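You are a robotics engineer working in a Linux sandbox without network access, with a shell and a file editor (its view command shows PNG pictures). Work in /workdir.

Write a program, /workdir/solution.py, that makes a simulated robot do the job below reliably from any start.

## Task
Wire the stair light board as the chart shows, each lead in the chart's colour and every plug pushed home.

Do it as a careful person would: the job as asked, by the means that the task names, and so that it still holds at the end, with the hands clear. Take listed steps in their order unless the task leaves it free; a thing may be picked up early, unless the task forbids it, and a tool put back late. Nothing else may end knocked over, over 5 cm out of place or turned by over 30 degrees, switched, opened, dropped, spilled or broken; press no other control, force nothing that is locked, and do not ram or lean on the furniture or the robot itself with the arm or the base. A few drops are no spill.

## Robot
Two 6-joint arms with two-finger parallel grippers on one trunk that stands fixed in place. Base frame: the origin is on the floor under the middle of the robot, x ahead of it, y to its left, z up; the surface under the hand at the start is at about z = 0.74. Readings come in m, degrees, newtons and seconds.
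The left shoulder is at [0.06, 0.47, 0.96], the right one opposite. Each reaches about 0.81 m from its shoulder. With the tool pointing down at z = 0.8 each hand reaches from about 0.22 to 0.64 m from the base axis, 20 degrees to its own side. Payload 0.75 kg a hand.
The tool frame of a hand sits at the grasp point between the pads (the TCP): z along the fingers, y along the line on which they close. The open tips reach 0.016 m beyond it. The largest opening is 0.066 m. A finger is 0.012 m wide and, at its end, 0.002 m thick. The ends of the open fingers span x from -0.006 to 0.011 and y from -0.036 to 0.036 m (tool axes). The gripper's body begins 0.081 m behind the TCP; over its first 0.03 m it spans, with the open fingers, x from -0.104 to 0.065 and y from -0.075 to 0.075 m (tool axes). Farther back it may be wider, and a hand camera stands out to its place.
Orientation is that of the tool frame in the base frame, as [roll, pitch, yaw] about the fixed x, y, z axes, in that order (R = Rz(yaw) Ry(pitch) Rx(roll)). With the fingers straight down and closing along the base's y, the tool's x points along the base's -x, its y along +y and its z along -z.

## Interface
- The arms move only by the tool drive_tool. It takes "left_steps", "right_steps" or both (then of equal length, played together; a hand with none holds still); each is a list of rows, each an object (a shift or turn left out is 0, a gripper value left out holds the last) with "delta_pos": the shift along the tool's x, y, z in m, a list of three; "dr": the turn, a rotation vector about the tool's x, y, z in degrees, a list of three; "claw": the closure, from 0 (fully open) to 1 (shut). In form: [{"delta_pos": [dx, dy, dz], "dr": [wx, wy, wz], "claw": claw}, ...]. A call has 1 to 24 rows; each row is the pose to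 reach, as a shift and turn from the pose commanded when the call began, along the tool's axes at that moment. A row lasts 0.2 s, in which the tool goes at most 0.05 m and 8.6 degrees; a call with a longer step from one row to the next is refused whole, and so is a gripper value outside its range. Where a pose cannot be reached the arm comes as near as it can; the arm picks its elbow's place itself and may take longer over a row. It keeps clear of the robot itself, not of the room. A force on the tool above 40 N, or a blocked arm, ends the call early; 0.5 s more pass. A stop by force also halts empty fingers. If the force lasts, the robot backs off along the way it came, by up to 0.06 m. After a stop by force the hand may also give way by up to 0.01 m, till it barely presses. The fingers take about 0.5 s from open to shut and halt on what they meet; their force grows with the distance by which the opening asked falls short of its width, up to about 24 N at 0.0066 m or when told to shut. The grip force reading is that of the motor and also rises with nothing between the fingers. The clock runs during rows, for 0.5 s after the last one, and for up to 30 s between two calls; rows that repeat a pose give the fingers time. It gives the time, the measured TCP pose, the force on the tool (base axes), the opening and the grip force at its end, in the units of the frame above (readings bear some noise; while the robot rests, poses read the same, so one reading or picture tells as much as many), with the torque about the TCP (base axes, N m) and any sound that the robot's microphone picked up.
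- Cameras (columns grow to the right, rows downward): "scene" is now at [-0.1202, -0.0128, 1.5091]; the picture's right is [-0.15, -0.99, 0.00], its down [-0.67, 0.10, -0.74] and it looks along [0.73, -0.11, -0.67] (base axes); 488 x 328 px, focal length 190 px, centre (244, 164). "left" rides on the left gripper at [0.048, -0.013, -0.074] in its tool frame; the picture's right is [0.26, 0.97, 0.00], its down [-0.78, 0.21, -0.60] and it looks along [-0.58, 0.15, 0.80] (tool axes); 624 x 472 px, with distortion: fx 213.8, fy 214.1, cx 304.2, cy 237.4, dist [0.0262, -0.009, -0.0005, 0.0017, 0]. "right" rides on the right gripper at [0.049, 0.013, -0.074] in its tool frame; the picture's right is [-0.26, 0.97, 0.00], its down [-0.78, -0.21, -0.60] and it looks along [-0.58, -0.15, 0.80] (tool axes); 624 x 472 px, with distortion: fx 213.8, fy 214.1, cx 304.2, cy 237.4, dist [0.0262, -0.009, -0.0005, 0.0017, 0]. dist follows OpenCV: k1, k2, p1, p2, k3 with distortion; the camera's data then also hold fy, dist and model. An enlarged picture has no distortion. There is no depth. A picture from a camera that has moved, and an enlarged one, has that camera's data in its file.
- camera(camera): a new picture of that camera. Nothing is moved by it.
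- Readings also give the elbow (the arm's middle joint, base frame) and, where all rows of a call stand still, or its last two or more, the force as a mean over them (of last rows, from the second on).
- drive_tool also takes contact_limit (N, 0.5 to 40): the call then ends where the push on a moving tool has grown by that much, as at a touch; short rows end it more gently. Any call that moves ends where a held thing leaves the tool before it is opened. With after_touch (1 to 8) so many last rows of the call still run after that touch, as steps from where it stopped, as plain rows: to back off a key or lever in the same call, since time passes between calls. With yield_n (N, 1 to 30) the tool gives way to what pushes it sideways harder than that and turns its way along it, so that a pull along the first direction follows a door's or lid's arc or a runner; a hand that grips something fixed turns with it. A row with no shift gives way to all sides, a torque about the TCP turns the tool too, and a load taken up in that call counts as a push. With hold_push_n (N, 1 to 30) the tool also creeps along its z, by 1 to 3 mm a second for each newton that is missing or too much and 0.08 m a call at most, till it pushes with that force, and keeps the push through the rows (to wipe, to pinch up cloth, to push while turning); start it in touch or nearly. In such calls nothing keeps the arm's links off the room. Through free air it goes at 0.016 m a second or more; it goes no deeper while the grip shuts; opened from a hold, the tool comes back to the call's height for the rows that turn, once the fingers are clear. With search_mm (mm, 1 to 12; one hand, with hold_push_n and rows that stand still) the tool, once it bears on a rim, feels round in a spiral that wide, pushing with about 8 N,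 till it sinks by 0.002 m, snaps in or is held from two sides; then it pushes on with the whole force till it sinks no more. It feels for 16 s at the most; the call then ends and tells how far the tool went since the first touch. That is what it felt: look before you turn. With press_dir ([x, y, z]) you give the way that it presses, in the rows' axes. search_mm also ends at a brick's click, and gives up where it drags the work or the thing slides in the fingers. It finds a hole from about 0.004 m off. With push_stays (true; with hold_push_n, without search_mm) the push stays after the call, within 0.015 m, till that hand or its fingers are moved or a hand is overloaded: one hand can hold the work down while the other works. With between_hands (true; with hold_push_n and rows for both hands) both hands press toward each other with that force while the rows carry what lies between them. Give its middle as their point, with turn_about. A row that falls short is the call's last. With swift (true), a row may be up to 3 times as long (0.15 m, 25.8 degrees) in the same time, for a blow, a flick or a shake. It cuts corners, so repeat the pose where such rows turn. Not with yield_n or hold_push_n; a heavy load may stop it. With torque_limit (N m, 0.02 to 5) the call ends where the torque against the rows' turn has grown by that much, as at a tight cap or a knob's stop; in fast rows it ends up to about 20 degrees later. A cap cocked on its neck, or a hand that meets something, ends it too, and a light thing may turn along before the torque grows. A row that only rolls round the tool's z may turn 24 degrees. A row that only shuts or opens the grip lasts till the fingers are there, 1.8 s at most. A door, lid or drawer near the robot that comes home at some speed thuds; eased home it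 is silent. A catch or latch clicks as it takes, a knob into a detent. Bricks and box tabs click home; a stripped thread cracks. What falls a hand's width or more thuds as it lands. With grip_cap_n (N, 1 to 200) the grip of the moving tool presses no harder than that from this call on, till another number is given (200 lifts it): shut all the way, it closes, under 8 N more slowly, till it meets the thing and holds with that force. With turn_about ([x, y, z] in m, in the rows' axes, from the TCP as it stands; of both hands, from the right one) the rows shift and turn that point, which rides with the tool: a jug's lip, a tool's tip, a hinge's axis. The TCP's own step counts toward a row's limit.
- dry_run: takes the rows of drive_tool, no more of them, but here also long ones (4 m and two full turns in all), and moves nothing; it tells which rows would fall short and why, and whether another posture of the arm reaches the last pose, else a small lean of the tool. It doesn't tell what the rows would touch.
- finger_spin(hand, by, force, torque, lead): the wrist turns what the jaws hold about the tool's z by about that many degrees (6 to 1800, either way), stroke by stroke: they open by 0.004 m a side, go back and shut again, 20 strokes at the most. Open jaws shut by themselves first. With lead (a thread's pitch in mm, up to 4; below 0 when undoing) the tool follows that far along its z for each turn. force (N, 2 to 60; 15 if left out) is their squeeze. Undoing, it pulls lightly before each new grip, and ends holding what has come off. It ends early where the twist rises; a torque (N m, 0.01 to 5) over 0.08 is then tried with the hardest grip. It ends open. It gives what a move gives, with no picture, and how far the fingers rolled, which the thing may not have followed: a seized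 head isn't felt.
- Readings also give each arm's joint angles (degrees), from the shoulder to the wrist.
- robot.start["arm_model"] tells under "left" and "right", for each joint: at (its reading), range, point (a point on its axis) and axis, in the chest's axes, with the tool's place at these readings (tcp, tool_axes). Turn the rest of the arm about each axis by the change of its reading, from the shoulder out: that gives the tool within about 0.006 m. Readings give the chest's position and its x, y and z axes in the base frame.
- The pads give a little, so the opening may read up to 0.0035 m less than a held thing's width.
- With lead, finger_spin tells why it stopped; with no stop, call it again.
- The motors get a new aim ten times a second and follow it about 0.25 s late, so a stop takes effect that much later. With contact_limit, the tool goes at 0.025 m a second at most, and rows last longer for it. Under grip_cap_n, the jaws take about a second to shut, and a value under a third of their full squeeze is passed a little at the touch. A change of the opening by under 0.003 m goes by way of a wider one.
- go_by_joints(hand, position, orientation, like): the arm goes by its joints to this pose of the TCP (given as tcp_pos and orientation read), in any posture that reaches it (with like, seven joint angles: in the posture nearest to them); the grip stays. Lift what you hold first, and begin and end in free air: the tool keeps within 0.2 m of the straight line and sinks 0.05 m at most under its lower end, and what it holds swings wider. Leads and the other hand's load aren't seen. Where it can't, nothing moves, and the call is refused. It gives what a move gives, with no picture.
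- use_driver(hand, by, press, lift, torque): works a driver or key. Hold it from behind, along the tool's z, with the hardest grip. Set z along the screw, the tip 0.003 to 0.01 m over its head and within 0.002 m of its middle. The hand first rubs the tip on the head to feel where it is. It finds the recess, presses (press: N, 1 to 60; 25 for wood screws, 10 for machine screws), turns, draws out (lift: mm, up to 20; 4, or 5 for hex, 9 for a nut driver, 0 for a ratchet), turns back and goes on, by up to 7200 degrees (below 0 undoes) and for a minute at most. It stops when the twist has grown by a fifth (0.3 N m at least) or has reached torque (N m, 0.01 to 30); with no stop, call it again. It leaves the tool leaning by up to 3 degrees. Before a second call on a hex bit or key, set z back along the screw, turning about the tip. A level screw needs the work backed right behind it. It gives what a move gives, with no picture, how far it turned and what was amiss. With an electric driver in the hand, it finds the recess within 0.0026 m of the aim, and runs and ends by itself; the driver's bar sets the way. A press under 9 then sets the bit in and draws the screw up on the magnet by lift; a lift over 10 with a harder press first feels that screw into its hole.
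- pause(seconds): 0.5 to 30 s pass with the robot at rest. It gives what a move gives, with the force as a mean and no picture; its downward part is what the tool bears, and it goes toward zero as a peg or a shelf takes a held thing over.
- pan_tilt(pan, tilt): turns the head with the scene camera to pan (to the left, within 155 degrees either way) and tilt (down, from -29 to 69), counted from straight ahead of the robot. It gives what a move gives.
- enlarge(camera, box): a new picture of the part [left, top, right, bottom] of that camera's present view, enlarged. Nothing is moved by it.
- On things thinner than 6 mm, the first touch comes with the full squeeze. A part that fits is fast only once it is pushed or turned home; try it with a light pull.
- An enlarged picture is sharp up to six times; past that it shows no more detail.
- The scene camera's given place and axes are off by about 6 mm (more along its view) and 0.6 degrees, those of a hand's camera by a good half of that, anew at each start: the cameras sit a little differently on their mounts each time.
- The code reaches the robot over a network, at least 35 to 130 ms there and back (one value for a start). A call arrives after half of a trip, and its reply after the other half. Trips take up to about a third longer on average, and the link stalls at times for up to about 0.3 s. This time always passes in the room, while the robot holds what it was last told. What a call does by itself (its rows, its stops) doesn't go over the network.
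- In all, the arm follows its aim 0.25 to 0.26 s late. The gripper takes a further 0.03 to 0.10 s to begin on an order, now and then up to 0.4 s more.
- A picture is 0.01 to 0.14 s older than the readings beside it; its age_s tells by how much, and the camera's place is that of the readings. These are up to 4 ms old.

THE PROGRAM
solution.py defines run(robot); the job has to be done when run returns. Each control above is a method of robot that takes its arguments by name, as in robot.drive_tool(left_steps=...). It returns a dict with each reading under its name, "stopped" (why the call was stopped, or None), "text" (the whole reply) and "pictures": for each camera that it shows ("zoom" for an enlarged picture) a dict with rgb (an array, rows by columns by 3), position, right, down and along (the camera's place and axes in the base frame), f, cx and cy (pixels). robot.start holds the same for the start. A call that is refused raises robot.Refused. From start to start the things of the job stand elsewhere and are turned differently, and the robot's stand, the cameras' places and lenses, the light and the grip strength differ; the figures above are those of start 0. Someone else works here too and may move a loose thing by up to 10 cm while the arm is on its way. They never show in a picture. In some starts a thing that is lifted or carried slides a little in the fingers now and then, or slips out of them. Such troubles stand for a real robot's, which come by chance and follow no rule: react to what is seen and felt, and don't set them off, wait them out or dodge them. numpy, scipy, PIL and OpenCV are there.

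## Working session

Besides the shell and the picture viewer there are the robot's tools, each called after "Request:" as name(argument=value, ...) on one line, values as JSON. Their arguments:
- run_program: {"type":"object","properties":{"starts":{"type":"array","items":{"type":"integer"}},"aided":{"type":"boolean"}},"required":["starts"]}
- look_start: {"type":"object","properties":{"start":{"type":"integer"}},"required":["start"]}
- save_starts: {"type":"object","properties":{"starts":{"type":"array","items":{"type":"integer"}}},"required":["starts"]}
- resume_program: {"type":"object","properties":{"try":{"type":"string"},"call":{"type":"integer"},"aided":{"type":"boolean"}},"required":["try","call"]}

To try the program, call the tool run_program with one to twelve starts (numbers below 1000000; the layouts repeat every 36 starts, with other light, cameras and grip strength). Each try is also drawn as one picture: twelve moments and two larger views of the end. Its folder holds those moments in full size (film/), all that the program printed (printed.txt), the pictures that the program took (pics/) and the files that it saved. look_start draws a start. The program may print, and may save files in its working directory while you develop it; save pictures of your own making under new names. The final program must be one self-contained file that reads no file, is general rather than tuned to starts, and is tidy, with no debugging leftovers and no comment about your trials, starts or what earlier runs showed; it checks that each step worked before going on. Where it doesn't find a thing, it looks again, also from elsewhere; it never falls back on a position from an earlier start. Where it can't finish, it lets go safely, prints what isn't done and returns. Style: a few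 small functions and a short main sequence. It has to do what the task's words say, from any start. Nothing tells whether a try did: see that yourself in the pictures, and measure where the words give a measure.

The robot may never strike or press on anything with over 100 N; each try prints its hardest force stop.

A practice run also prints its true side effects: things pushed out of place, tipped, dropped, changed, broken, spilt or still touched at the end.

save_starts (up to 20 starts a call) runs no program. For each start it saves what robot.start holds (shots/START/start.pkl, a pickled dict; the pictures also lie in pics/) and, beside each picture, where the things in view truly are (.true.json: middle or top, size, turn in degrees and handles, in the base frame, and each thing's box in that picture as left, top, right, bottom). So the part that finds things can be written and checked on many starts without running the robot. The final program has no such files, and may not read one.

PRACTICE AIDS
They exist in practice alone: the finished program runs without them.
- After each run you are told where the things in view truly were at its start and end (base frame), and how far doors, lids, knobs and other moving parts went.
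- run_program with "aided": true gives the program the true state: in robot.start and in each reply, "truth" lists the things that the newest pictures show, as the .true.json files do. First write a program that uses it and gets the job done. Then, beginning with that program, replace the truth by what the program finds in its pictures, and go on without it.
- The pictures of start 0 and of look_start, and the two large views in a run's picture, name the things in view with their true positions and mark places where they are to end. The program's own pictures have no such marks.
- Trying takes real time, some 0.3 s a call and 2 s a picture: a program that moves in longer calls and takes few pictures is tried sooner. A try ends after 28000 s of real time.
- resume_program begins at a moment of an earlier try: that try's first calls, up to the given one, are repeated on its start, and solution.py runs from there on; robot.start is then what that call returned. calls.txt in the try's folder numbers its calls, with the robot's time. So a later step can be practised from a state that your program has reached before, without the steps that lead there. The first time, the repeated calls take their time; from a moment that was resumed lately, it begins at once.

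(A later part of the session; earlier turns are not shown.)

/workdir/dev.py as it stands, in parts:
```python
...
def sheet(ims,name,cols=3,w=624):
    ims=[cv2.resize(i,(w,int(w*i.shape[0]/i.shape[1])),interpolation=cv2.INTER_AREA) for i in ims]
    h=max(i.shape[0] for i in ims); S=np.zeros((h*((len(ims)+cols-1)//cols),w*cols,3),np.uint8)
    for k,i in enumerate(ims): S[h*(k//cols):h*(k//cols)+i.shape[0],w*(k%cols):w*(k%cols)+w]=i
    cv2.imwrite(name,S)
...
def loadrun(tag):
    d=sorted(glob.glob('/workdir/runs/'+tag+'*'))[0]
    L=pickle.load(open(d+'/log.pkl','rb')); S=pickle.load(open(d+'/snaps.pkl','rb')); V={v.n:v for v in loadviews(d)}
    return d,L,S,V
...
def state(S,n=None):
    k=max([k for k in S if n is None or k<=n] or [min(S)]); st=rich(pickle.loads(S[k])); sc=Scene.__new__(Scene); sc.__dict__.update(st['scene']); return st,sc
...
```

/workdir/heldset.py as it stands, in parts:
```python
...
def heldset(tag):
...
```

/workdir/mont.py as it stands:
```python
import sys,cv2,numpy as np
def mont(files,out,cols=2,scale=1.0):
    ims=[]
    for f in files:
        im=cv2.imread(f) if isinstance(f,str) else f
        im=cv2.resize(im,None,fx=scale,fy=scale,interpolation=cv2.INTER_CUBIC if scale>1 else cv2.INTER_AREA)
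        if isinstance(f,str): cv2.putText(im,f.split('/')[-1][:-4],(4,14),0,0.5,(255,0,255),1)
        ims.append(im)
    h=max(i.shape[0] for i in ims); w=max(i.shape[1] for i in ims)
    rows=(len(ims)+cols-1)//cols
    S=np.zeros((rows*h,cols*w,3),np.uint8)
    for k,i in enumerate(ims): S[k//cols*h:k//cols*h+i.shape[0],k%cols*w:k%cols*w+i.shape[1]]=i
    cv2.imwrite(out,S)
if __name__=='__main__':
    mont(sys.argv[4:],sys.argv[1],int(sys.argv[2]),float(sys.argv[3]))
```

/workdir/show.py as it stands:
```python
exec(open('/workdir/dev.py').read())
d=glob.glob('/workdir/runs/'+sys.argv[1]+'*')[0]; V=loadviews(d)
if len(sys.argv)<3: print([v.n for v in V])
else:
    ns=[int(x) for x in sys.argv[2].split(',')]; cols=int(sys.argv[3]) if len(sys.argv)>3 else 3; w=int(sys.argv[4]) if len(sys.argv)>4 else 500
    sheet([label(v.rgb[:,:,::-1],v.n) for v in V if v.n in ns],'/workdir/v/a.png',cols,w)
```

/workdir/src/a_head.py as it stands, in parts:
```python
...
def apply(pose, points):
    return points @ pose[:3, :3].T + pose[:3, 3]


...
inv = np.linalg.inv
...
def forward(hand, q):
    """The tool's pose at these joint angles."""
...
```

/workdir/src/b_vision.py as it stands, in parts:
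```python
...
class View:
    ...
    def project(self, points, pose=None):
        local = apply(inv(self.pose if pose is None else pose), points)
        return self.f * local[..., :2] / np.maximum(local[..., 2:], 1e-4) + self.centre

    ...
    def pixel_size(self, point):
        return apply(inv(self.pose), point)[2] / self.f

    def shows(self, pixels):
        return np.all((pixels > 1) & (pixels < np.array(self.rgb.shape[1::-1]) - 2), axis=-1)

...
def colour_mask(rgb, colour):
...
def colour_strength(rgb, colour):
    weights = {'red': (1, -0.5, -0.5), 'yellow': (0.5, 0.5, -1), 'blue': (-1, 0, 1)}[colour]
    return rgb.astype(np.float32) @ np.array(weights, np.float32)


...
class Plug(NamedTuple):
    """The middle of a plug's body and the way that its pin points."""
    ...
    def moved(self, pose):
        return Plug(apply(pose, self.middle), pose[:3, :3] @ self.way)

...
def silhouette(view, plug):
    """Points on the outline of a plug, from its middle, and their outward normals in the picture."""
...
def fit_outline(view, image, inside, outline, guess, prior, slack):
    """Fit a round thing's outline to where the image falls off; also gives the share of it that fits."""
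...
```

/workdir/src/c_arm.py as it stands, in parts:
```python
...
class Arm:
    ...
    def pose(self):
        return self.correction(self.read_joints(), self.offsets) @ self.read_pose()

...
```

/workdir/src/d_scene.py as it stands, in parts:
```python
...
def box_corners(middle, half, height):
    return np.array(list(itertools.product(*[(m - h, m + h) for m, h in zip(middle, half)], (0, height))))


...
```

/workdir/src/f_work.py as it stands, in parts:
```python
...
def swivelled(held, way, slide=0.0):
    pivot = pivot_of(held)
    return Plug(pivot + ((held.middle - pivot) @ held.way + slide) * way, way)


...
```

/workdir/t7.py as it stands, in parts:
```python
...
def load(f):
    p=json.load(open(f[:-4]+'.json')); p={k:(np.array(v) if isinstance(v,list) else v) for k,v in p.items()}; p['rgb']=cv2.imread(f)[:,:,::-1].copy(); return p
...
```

View /workdir/v/a.png

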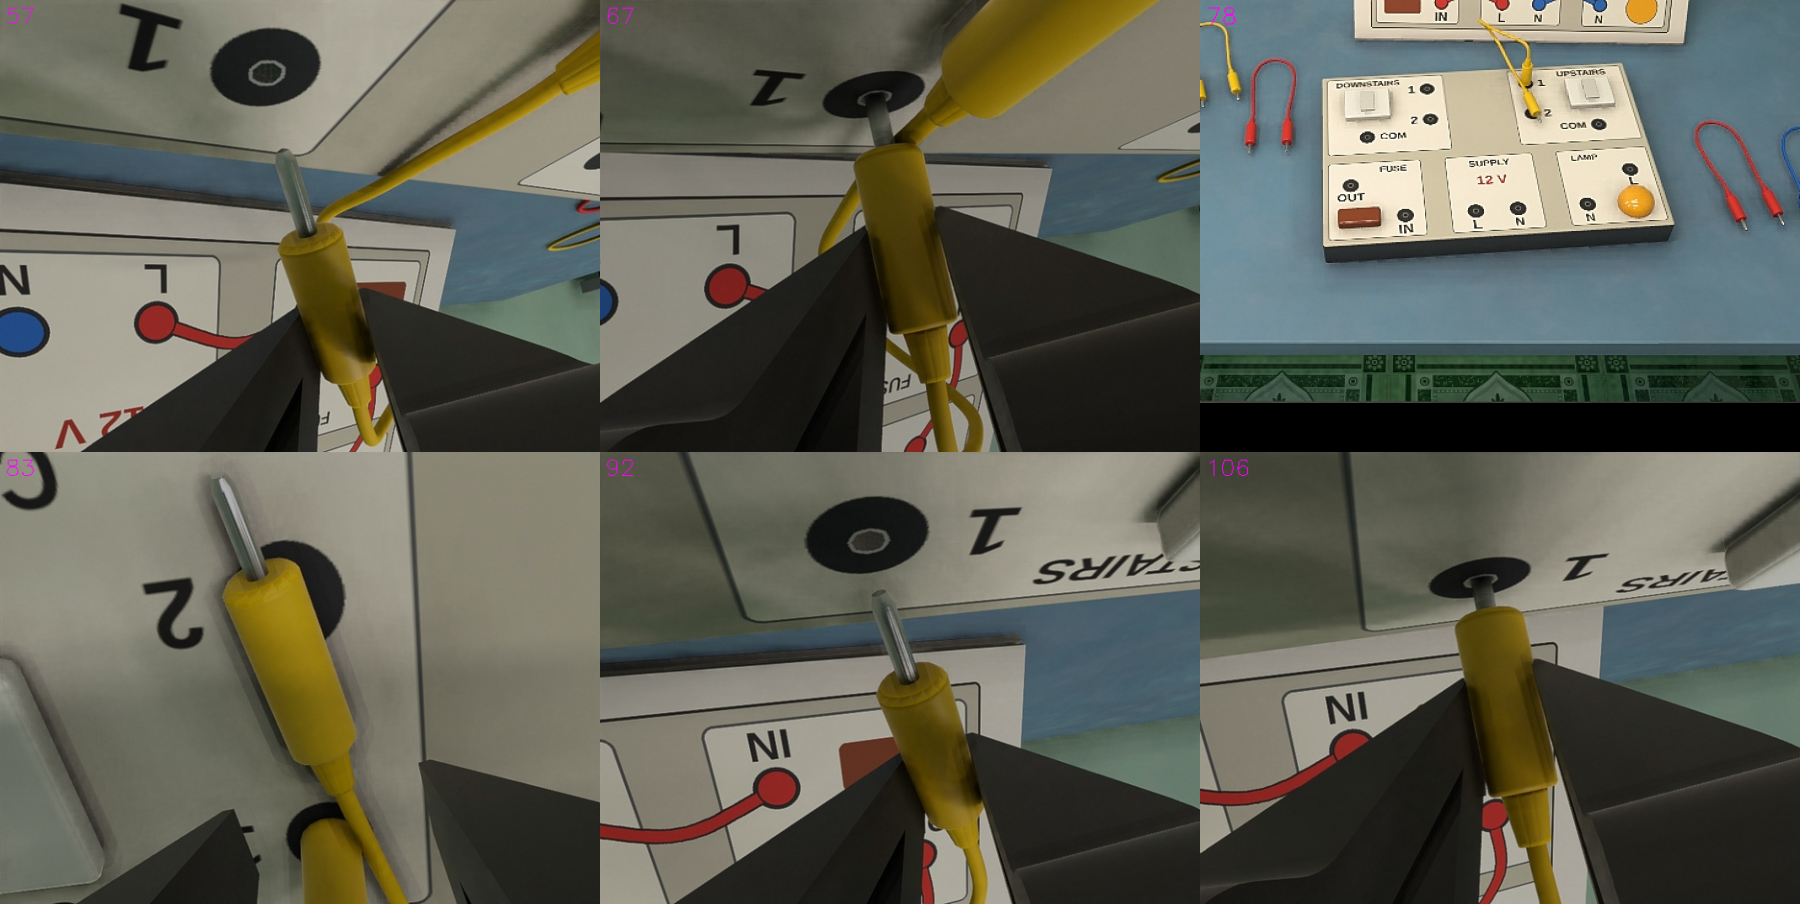

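```bash
cd /workdir; python3 - <<'E'
import json,glob
f=sorted(glob.glob('shots/0/pics/*scene*.true.json'))[0]
for t in json.load(open(f)) if isinstance(json.load(open(f)),list) else json.load(open(f)).values():
    if isinstance(t,list):
        for u in t:
            if 'plug' not in u['name'] and 'lead' not in u['name']: print(u)
    elif 'plug' not in str(t)[:40] and 'lead' not in str(t)[:40]: print(t)
E
cat heldset.py t15.py t11.py; python3 show.py 018_start0 7,9,11,13,15,17 3 620
```

```text
0.0
{'name': 'wiring board', 'centre': [0.501, -0.07, 0.767], 'size': [0.36, 0.24, 0.054], 'yaw': -86.0, 'tilt': 0, 'foot_top_z': [0.74, 0.794], 'box': [200, 168, 280, 220]}
exec(open('/workdir/dev.py').read())
import re
def heldset(tag):
    d,L,S,V=loadrun(tag); st,sc=state(S); N=open(d+'/notes.txt').read(); out=[]
    B=[t for l in L for t in l[2].get('truth') or [] if 'board' in t['name']][0]; gauge=sc.board[:3,3]-[*B['centre'][:2],BOARD_Z]
    for m in re.finditer(r'\[(\d+)\] held \[(.*?)\] th (\S+)',N):
        n=int(m[1]); v=V[n]; h,T=tool_of(st,L,v); pad=apply(T,PAD)
        t=min([t for t in L[n-1][2]['truth'] if 'plug' in t['name']],key=lambda t:norm(t['centre']+gauge-pad))
        ths=np.radians(np.arange(10,120,.5)); ways=np.c_[np.sin(ths),0*ths,np.cos(ths)]; tilt=np.degrees(np.arccos(-(ways@T[:3,:3].T)[:,2])); k=tilt.argmin()
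        cands=[ths[:k+1][np.abs(tilt[:k+1]-t['tilt']).argmin()],ths[k:][np.abs(tilt[k:]-t['tilt']).argmin()]]
        out.append(dict(n=n,v=v,T=T,hand=h,colour=t['name'].split()[0],c=apply(inv(T),t['centre']+gauge),cands=np.degrees(cands),tilt=t['tilt'],est=float(m[3]),mid=np.array(m[2].split(),float)/1000,yaw=t['yaw'],cam=st['arms'][h]['camera']@st['arms'][h]['mount']))
    return out
if __name__=='__main__':
    for r in heldset('017'): print(r['n'],r['hand'],r['cands'].round(),r['est'],r['tilt'],r['yaw'],(r['c']*1000).round(1),r['mid']*1000)
__name__='x'
exec(open('heldset.py').read())
R=heldset('017'); hi={61,64,75,85,90,101,110,115,128,137,142,183,185,199,208,213,261,266,332,337,383,388,433,438,481,486,527,532,652,655,278,286,291,302,570,578,583,594,601,609,614}
for r in R:
    th=np.radians(r['cands'][int(r['n'] in hi)]); w=np.array([np.sin(th),0,np.cos(th)]); r['true']=Plug((r['c']-0.0025*w)*[1,0,1],w); r['th']=np.degrees(th)
R=[r for r in R if r['n'] not in (594,601,609,614)]
def fit2(view,colour,guess,prior,slack,tool,eps,ray):
    def outline(plug):
        points,normals=silhouette(view,plug)
        if ray:
            eye=apply(inv(tool),view.pose[:3,3]); local=apply(inv(tool),plug.middle+points)
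            x,y,z=np.moveaxis(np.linspace(local,(local+eye)/2,20),-1,0)
            bare=~np.any((np.abs(y)>0.0045)&(z<0.018)&(np.abs(x-0.0025)<0.0123-0.13*z),axis=0)
        else:
            x,y,z=apply(inv(tool),plug.middle+points).T; bare=(np.abs(y)<0.0045)|(z>0.019)|(np.abs(x-0.0025)>0.0127-0.2*z)
        return points[bare],normals[bare]
    im=colour_strength(view.rgb,colour)
    if eps: im=im/(view.rgb.max(axis=2)+np.float32(eps))*(150+eps)
    return fit_outline(view,im,colour_mask(view.rgb,colour).astype(np.float32),outline,guess,prior,slack)
def trial(eps,ray,slack,pri):
    rng=np.random.default_rng(0); E=[]
    for r in R:
        for k in range(2):
            T=r['T']; th=np.radians(r['th']+rng.normal()*5); w=np.array([np.sin(th),0,np.cos(th)]); g=Plug(r['true'].middle+rng.normal(size=3)*[1e-3,0,1e-3]+w*rng.normal()*.002,w)
            def prior(p):
                h=p.moved(inv(T)); return [h.middle[1]/.001,h.way[1]/.02]+([pri*np.cross(h.way,g.way)[1]/0.09,pri*np.cross(g.way,h.middle-g.middle)[1]/0.0012] if pri else [])
            p,s=fit2(r['v'],r['colour'],g.moved(T),prior,slack,T,eps,ray); h=p.moved(inv(T))
            E.append((np.degrees(np.arctan2(h.way[0],h.way[2]))-r['th'],*((h.tip-r['true'].tip)*1000),s,r['n']))
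    E=np.array(E); print(eps,ray,slack,pri,'th bias %.1f rms %.1f max %.0f n>6: %d'%(np.median(E[:,0]),np.sqrt((E[:,0]**2).mean()),np.abs(E[:,0]).max(),(np.abs(E[:,0])>6).sum()),'tip',E[:,1:4].mean(0).round(1),E[:,1:4].std(0).round(1),'share',np.percentile(E[:,4],[0,10,50]).round(2),E[np.abs(E[:,0])>6,5].astype(int)[:12],flush=True)
if len(sys.argv)<2:
  for a in ((0,0,.004,0),(15,0,.004,0),(15,1,.004,0),(50,1,.004,0),(5,1,.004,0),(15,1,.0025,0),(15,1,.004,2),(50,1,.004,2)): trial(*a)
exec(open('dev.py').read())
note=print
W=[Wire('yellow',('downstairs 1','upstairs 1')),Wire('yellow',('downstairs 2','upstairs 2')),Wire('red',('downstairs COM','fuse OUT')),Wire('red',('upstairs COM','lamp L')),Wire('red',('fuse IN','supply L')),Wire('blue',('lamp N','supply N'))]
def truth_scene(s):
    T={}
    for c in ('scene','left','right'):
        for t in json.load(open(f'shots/{s}/pics/000_{c}.true.json'))['things']: T[(t['name'],tuple(t['centre']))]=t
    T=list(T.values()); B=[t for t in T if 'board' in t['name']][0]
    board=frame([*B['centre'][:2],BOARD_Z],about(2,np.radians(B['yaw'])))
    c=board[:3,3]; chart=np.array([[c[0]+.2,c[1]+.2,.74],[c[0]+.2,c[1]-.2,.74],[c[0]+.33,c[1]-.2,1.0],[c[0]+.33,c[1]+.2,1.0]])
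    sc=Scene(board,W,chart)
    sc.loose=[(t['name'].split()[0],Plug(np.array(t['centre']),level(np.radians(t['yaw']-90)))) for t in T if 'plug' in t['name']]
    return sc
def ps(sc,p):
    if not p.pick: return 'NONE'
    return '%.1f %s %s th%.0f g%.0f (%.1f) -> %s b%.0f sw%.0f (%.1f)'%(p.cost,p.pick.hand[0],p.plug.middle[:2].round(2),np.degrees(p.pick.angle),np.degrees(np.arccos(min(1,-p.pick.across[2]))),p.pick.cost,p.socket,np.degrees(p.seat.angle),np.degrees(wrapped(azimuth_of(p.seat.across)-bearing(p.seat.hand,sc.socket(p.socket)))),p.seat.cost)+('' if p.trail is None else ' L%s'%(apply(inv(sc.board),sc.socket(p.socket)+LAID*p.trail)[:2]*1000).round())
if __name__=='__main__':
  for s in map(int,sys.argv[1:]):
    sc=truth_scene(s); print('start',s,sc.board[:2,3],len(sc.loose)); t=time.time()
    for w in W:
        p=plan_first(sc,w,[p for c,p in sc.loose if c==w.colour])
        if not p.pick: print('  NONE',w.colour,[p.middle[:2] for c,p in sc.loose if c==w.colour]); sc.standing.update({e:w.colour for e in w.ends}); continue
        sc.loose=[(c,x) for c,x in sc.loose if c!=w.colour or norm(x.middle-p.plug.middle)>0.05]
        sc.standing[p.socket]=w.colour; o=[e for e in w.ends if e!=p.socket][0]
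        p2=plan_second(sc,o,p.socket,lying_at(sc,sc.socket(p.socket)+LAID*p.trail,p.trail)); sc.standing[o]=w.colour
        print('  ',ps(sc,p),'||',ps(sc,p2))
    print(round(time.time()-t,1))
```

View /workdir/v/a.png

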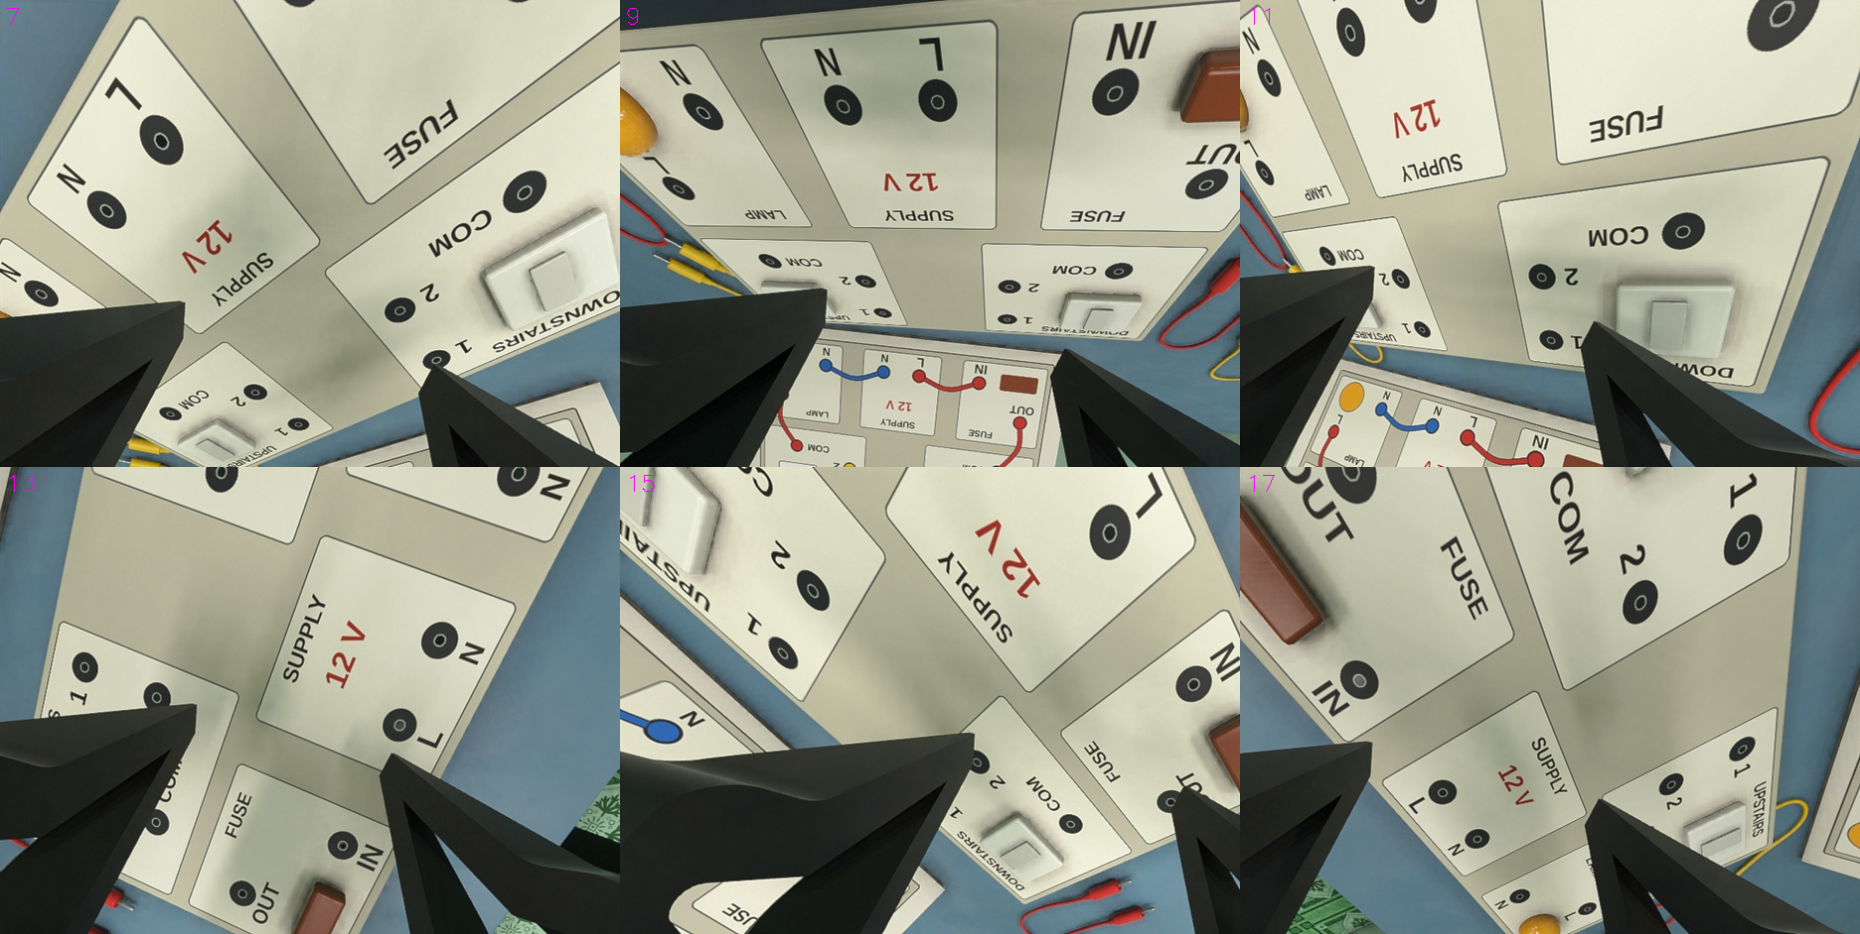

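```bash
cd /workdir; cat > t21.py <<'E'
exec(open('dev.py').read())
d,L,S,V=loadrun('018_start7'); st,sc=state(S); ims=[]
parts=[((s*0.13,0.072),(0.025,0.022),0.008) for s in(-1,1)]+[((s*0.13,0.072),(0.007,0.012),0.013) for s in (-1,1)]+[((-0.142,-0.09),(0.021,0.009),0.012),((0.146,-0.088),(0.018,0.018),0.0)]
for n,v in V.items():
    if not 5<n<39: continue
    h=L[n-1][1]['camera']; a=st['arms'][h]; q=np.radians(np.delete([l[2] for l in L[:n] if h+'_joint angles' in l[2]][-1][h+'_joint angles'],2))
    v.pose=forward(h,q+a['offsets'])@inv(forward(h,q))@v.pose@a['mount']
    for c in ((-0.13,0.072),(0.13,0.072),(-0.142,-0.09),(0.146,-0.088)):
        p=apply(sc.board,np.array([*c,0])); px=v.project(p); s=v.pixel_size(p)
        if not (0<s<0.00075 and v.shows(px+0.03/s) and v.shows(px-0.03/s)): continue
        k=4; im=cv2.resize(v.rgb[:,:,::-1],None,fx=k,fy=k,interpolation=cv2.INTER_CUBIC)
        for part in parts:
            for u in v.project(apply(sc.board,box_corners(*part))):
                if np.abs(u).max()<3000: cv2.circle(im,tuple(np.round((u+.5)*k-.5).astype(int)),3,(0,0,255),-1)
        ims.append(cv2.getRectSubPix(im,(int(k*0.09/s),)*2,tuple(px*k)))
print(len(ims)); sheet(ims[:15],'v/a.png',5,360)
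E
python3 t21.py
```

```text
9
```

View /workdir/v/a.png

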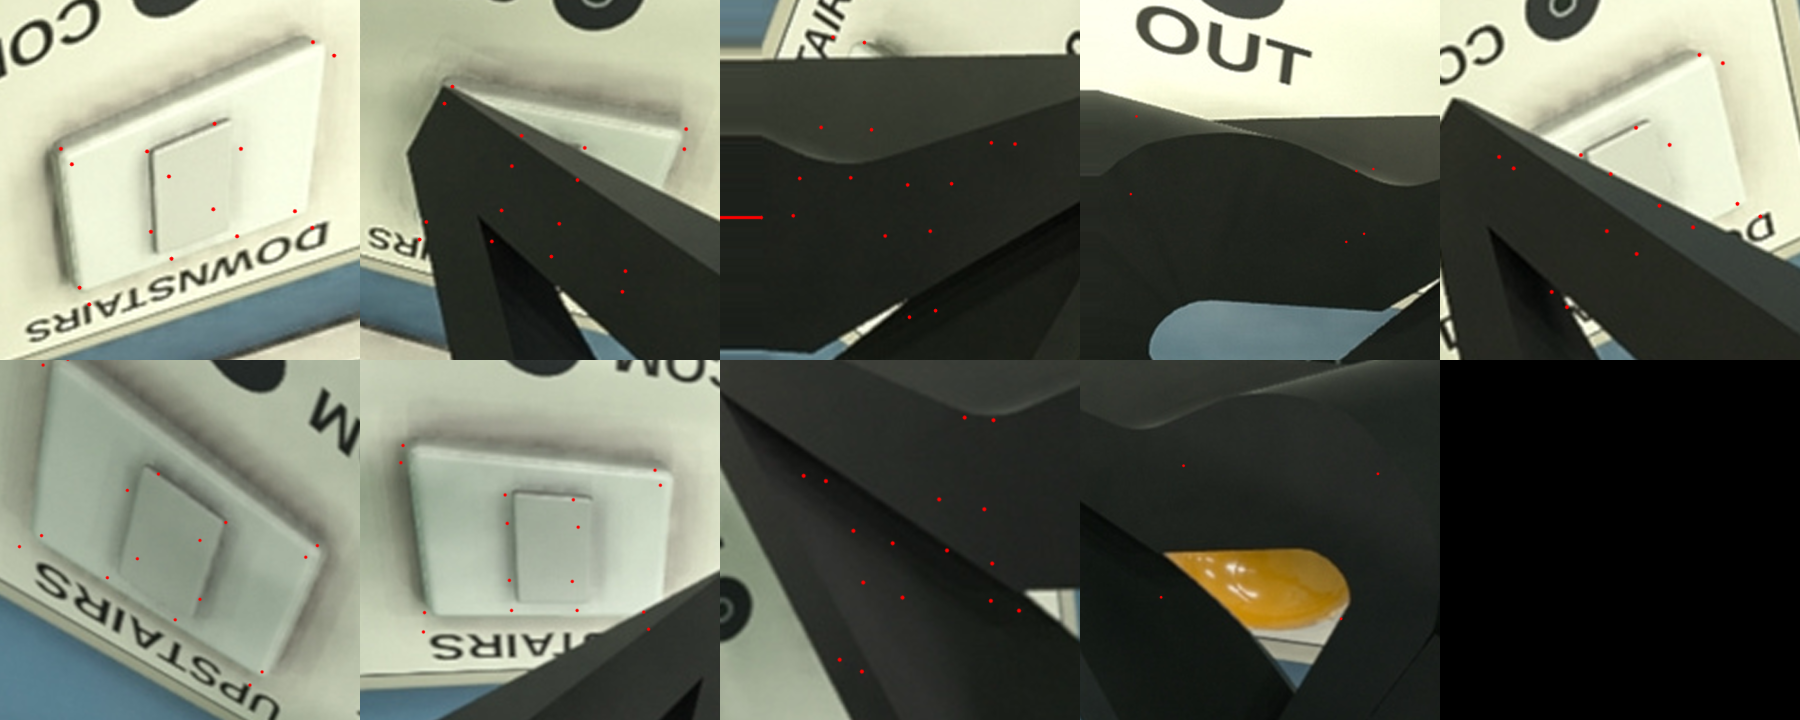

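```bash
cd /workdir; cat > t22.py <<'E'
__name__='x'
exec(open('heldset.py').read())
hi={61,64,75,85,90,101,110,115,128,137,142,183,185,199,208,213,261,266,332,337,383,388,433,438,481,486,527,532,652,655,278,286,291,302,570,578,583,594,601,609,614}
R=[]
for tag in ('017','018_start0','018_start7','018_start8'):
    for r in heldset(tag):
        if tag=='017' and r['n'] in (594,601,609,614): continue
        th=np.radians(r['cands'][int(r['n'] in hi)] if tag=='017' else r['cands'][np.abs(r['cands']-r['est']).argmin()])
        w=np.array([np.sin(th),0,np.cos(th)]); r['true']=Plug((r['c']-0.0025*w)*[1,0,1],w); r['th']=np.degrees(th); r['tag']=tag[-1]; R.append(r)
def fit3(r,g,half,least,ang,off):
    view,colour,tool=r['v'],r['colour'],r['T']
    def outline(plug):
        points,normals=silhouette(view,plug)
        local, eye = apply(inv(tool), plug.middle + points), apply(inv(tool), view.pose[:3, 3])
        x, y, z = np.linspace(local, (local + eye) / 2, 20).T
        hidden = np.any((np.abs(y) > half) & (z < 0.017) & (np.abs(x - 0.0025) < 0.0113 - 0.13 * z), axis=1)
        r['cnt']=(~hidden).sum()
        return points[~hidden],normals[~hidden]
    def prior(p):
        h=p.moved(inv(tool)); return [h.middle[1]/.001,h.way[1]/.02,np.cross(h.way,g.way)[1]/ang,np.cross(g.way,h.middle-g.middle)[1]/off]
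    if 'im' not in r: r['im']=colour_strength(view.rgb,colour)*180/(view.rgb.max(axis=2)+np.float32(30)); r['mask']=colour_mask(view.rgb,colour).astype(np.float32)
    p,s=fit_outline(view,r['im'],r['mask'],outline,g.moved(tool),prior,0.004)
    return s*max(r['cnt'],40)/max(r['cnt'],least),p.moved(inv(tool))
def trial(half,least,ang,off,slides,sa=5,ss=0.003):
    rng=np.random.default_rng(0); E=[]; t=time.time()
    for r in R:
        th=np.radians(r['th']+rng.normal()*sa); w=np.array([np.sin(th),0,np.cos(th)]); g=swivelled(Plug(r['true'].middle+rng.normal(size=3)*[.7e-3,0,.7e-3],r['true'].way),w,rng.normal()*ss)
        s,h=max((fit3(r,swivelled(g,g.way,sl),half,least,ang,off) for sl in slides),key=lambda x:x[0])
        E.append((np.degrees(np.arctan2(h.way[0],h.way[2]))-r['th'],*((h.tip-r['true'].tip)*1000),s,r['n'],r['cnt']))
    E=np.array(E); print(half,least,ang,off,slides,'th bias %.1f rms %.1f max %.0f'%(np.median(E[:,0]),np.sqrt((E[:,0]**2).mean()),np.abs(E[:,0]).max()),'tip',E[:,1:4].mean(0).round(1),E[:,1:4].std(0).round(1),'share',np.percentile(E[:,4],[0,10,50]).round(2),'cnt',np.percentile(E[:,6],[0,10,50]).round(),E[np.abs(E[:,0])>6,5].astype(int)[:12],round(time.time()-t),flush=True)
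if len(sys.argv)<2:
  print(len(R))
  for a in ((.0045,24,.04,.0006,(0,)),(.0045,24,.04,.0006,(0,.004,-.004)),(.0052,24,.04,.0006,(0,.004,-.004)),(.0056,24,.04,.0006,(0,.004,-.004)),(.0052,24,.08,.001,(0,.004,-.004)),(.0062,24,.08,.001,(0,.004,-.004))): trial(*a)
E
python3 t22.py
```

```text
Traceback (most recent call last):
  File "/workdir/t22.py", line 6, in <module>
    for r in heldset(tag):
             ~~~~~~~^^^^^
  File "<string>", line 5, in heldset
IndexError: list index out of range
```

```bash
cd /workdir; sed -i "s/if 'board' in t\['name'\]\]\[0\]/if 'board' in t['name']]; B=B[0] if B else dict(centre=[t for t in json.load(open('shots\/%s\/pics\/000_scene.true.json'%d.split('start')[1]))['things'] if 'board' in t['name']][0]['centre'])/" heldset.py; python3 - <<'E'
import json
for s in (0,7,8): print([t['centre'] for c in ('scene','left','right') for t in json.load(open(f'/workdir/shots/{s}/pics/000_{c}.true.json'))['things'] if 'board' in t['name']])
E
python3 t22.py
```

```text
[[0.501, -0.07, 0.767], [0.501, -0.07, 0.767], [0.501, -0.07, 0.767]]
[]
[[0.522, 0.079, 0.767], [0.522, 0.079, 0.767], [0.522, 0.079, 0.767]]Traceback (most recent call last):
  File "/workdir/t22.py", line 6, in <module>
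    for r in heldset(tag):
             ~~~~~~~^^^^^
  File "<string>", line 5, in heldset
IndexError: list index out of range
```

```bash
cd /workdir; python3 - <<'E'
import re
s=open('heldset.py').read()
s=re.sub(r"B=B\[0\] if B else .*?; gauge","B=B[0] if B else dict(centre=[0.466,0.036]); gauge",s)
open('heldset.py','w').write(s)
E
python3 t22.py
```

```text
68
0.0045 24 0.04 0.0006 (0,) th bias -1.2 rms 3.5 max 12 tip [-0.1 -0.5  1. ] [1.3 0.6 1.8] share [0.27 0.7  0.92] cnt [20. 24. 35.] [110 233 383 457 481 557 570 677] 25
0.0045 24 0.04 0.0006 (0, 0.004, -0.004) th bias -1.1 rms 2.9 max 10 tip [-0.1 -0.5  1.1] [1.  0.6 1.6] share [0.42 0.73 0.93] cnt [15. 23. 35.] [110 233 457 557 677] 51
0.0052 24 0.04 0.0006 (0, 0.004, -0.004) th bias -1.3 rms 2.9 max 9 tip [-0.  -0.5  1. ] [1.  0.6 1.6] share [0.57 0.72 0.9 ] cnt [25. 32. 40.] [557 677] 59
0.0056 24 0.04 0.0006 (0, 0.004, -0.004) th bias -1.2 rms 2.8 max 9 tip [-0.  -0.5  1.1] [1.  0.6 1.5] share [0.55 0.71 0.87] cnt [29. 35. 45.] [557 677] 59
0.0052 24 0.08 0.001 (0, 0.004, -0.004) th bias -1.6 rms 3.1 max 8 tip [-0.2 -0.6  1.6] [0.9 0.6 1.3] share [0.67 0.77 0.92] cnt [24. 32. 40.] [110 233 409 557 655] 72
0.0062 24 0.08 0.001 (0, 0.004, -0.004) th bias -0.8 rms 2.6 max 7 tip [ 0.1 -0.5  1.4] [1.4 0.6 1.5] share [0.34 0.74 0.86] cnt [34. 49. 56.] [527 545 557 652] 62
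```

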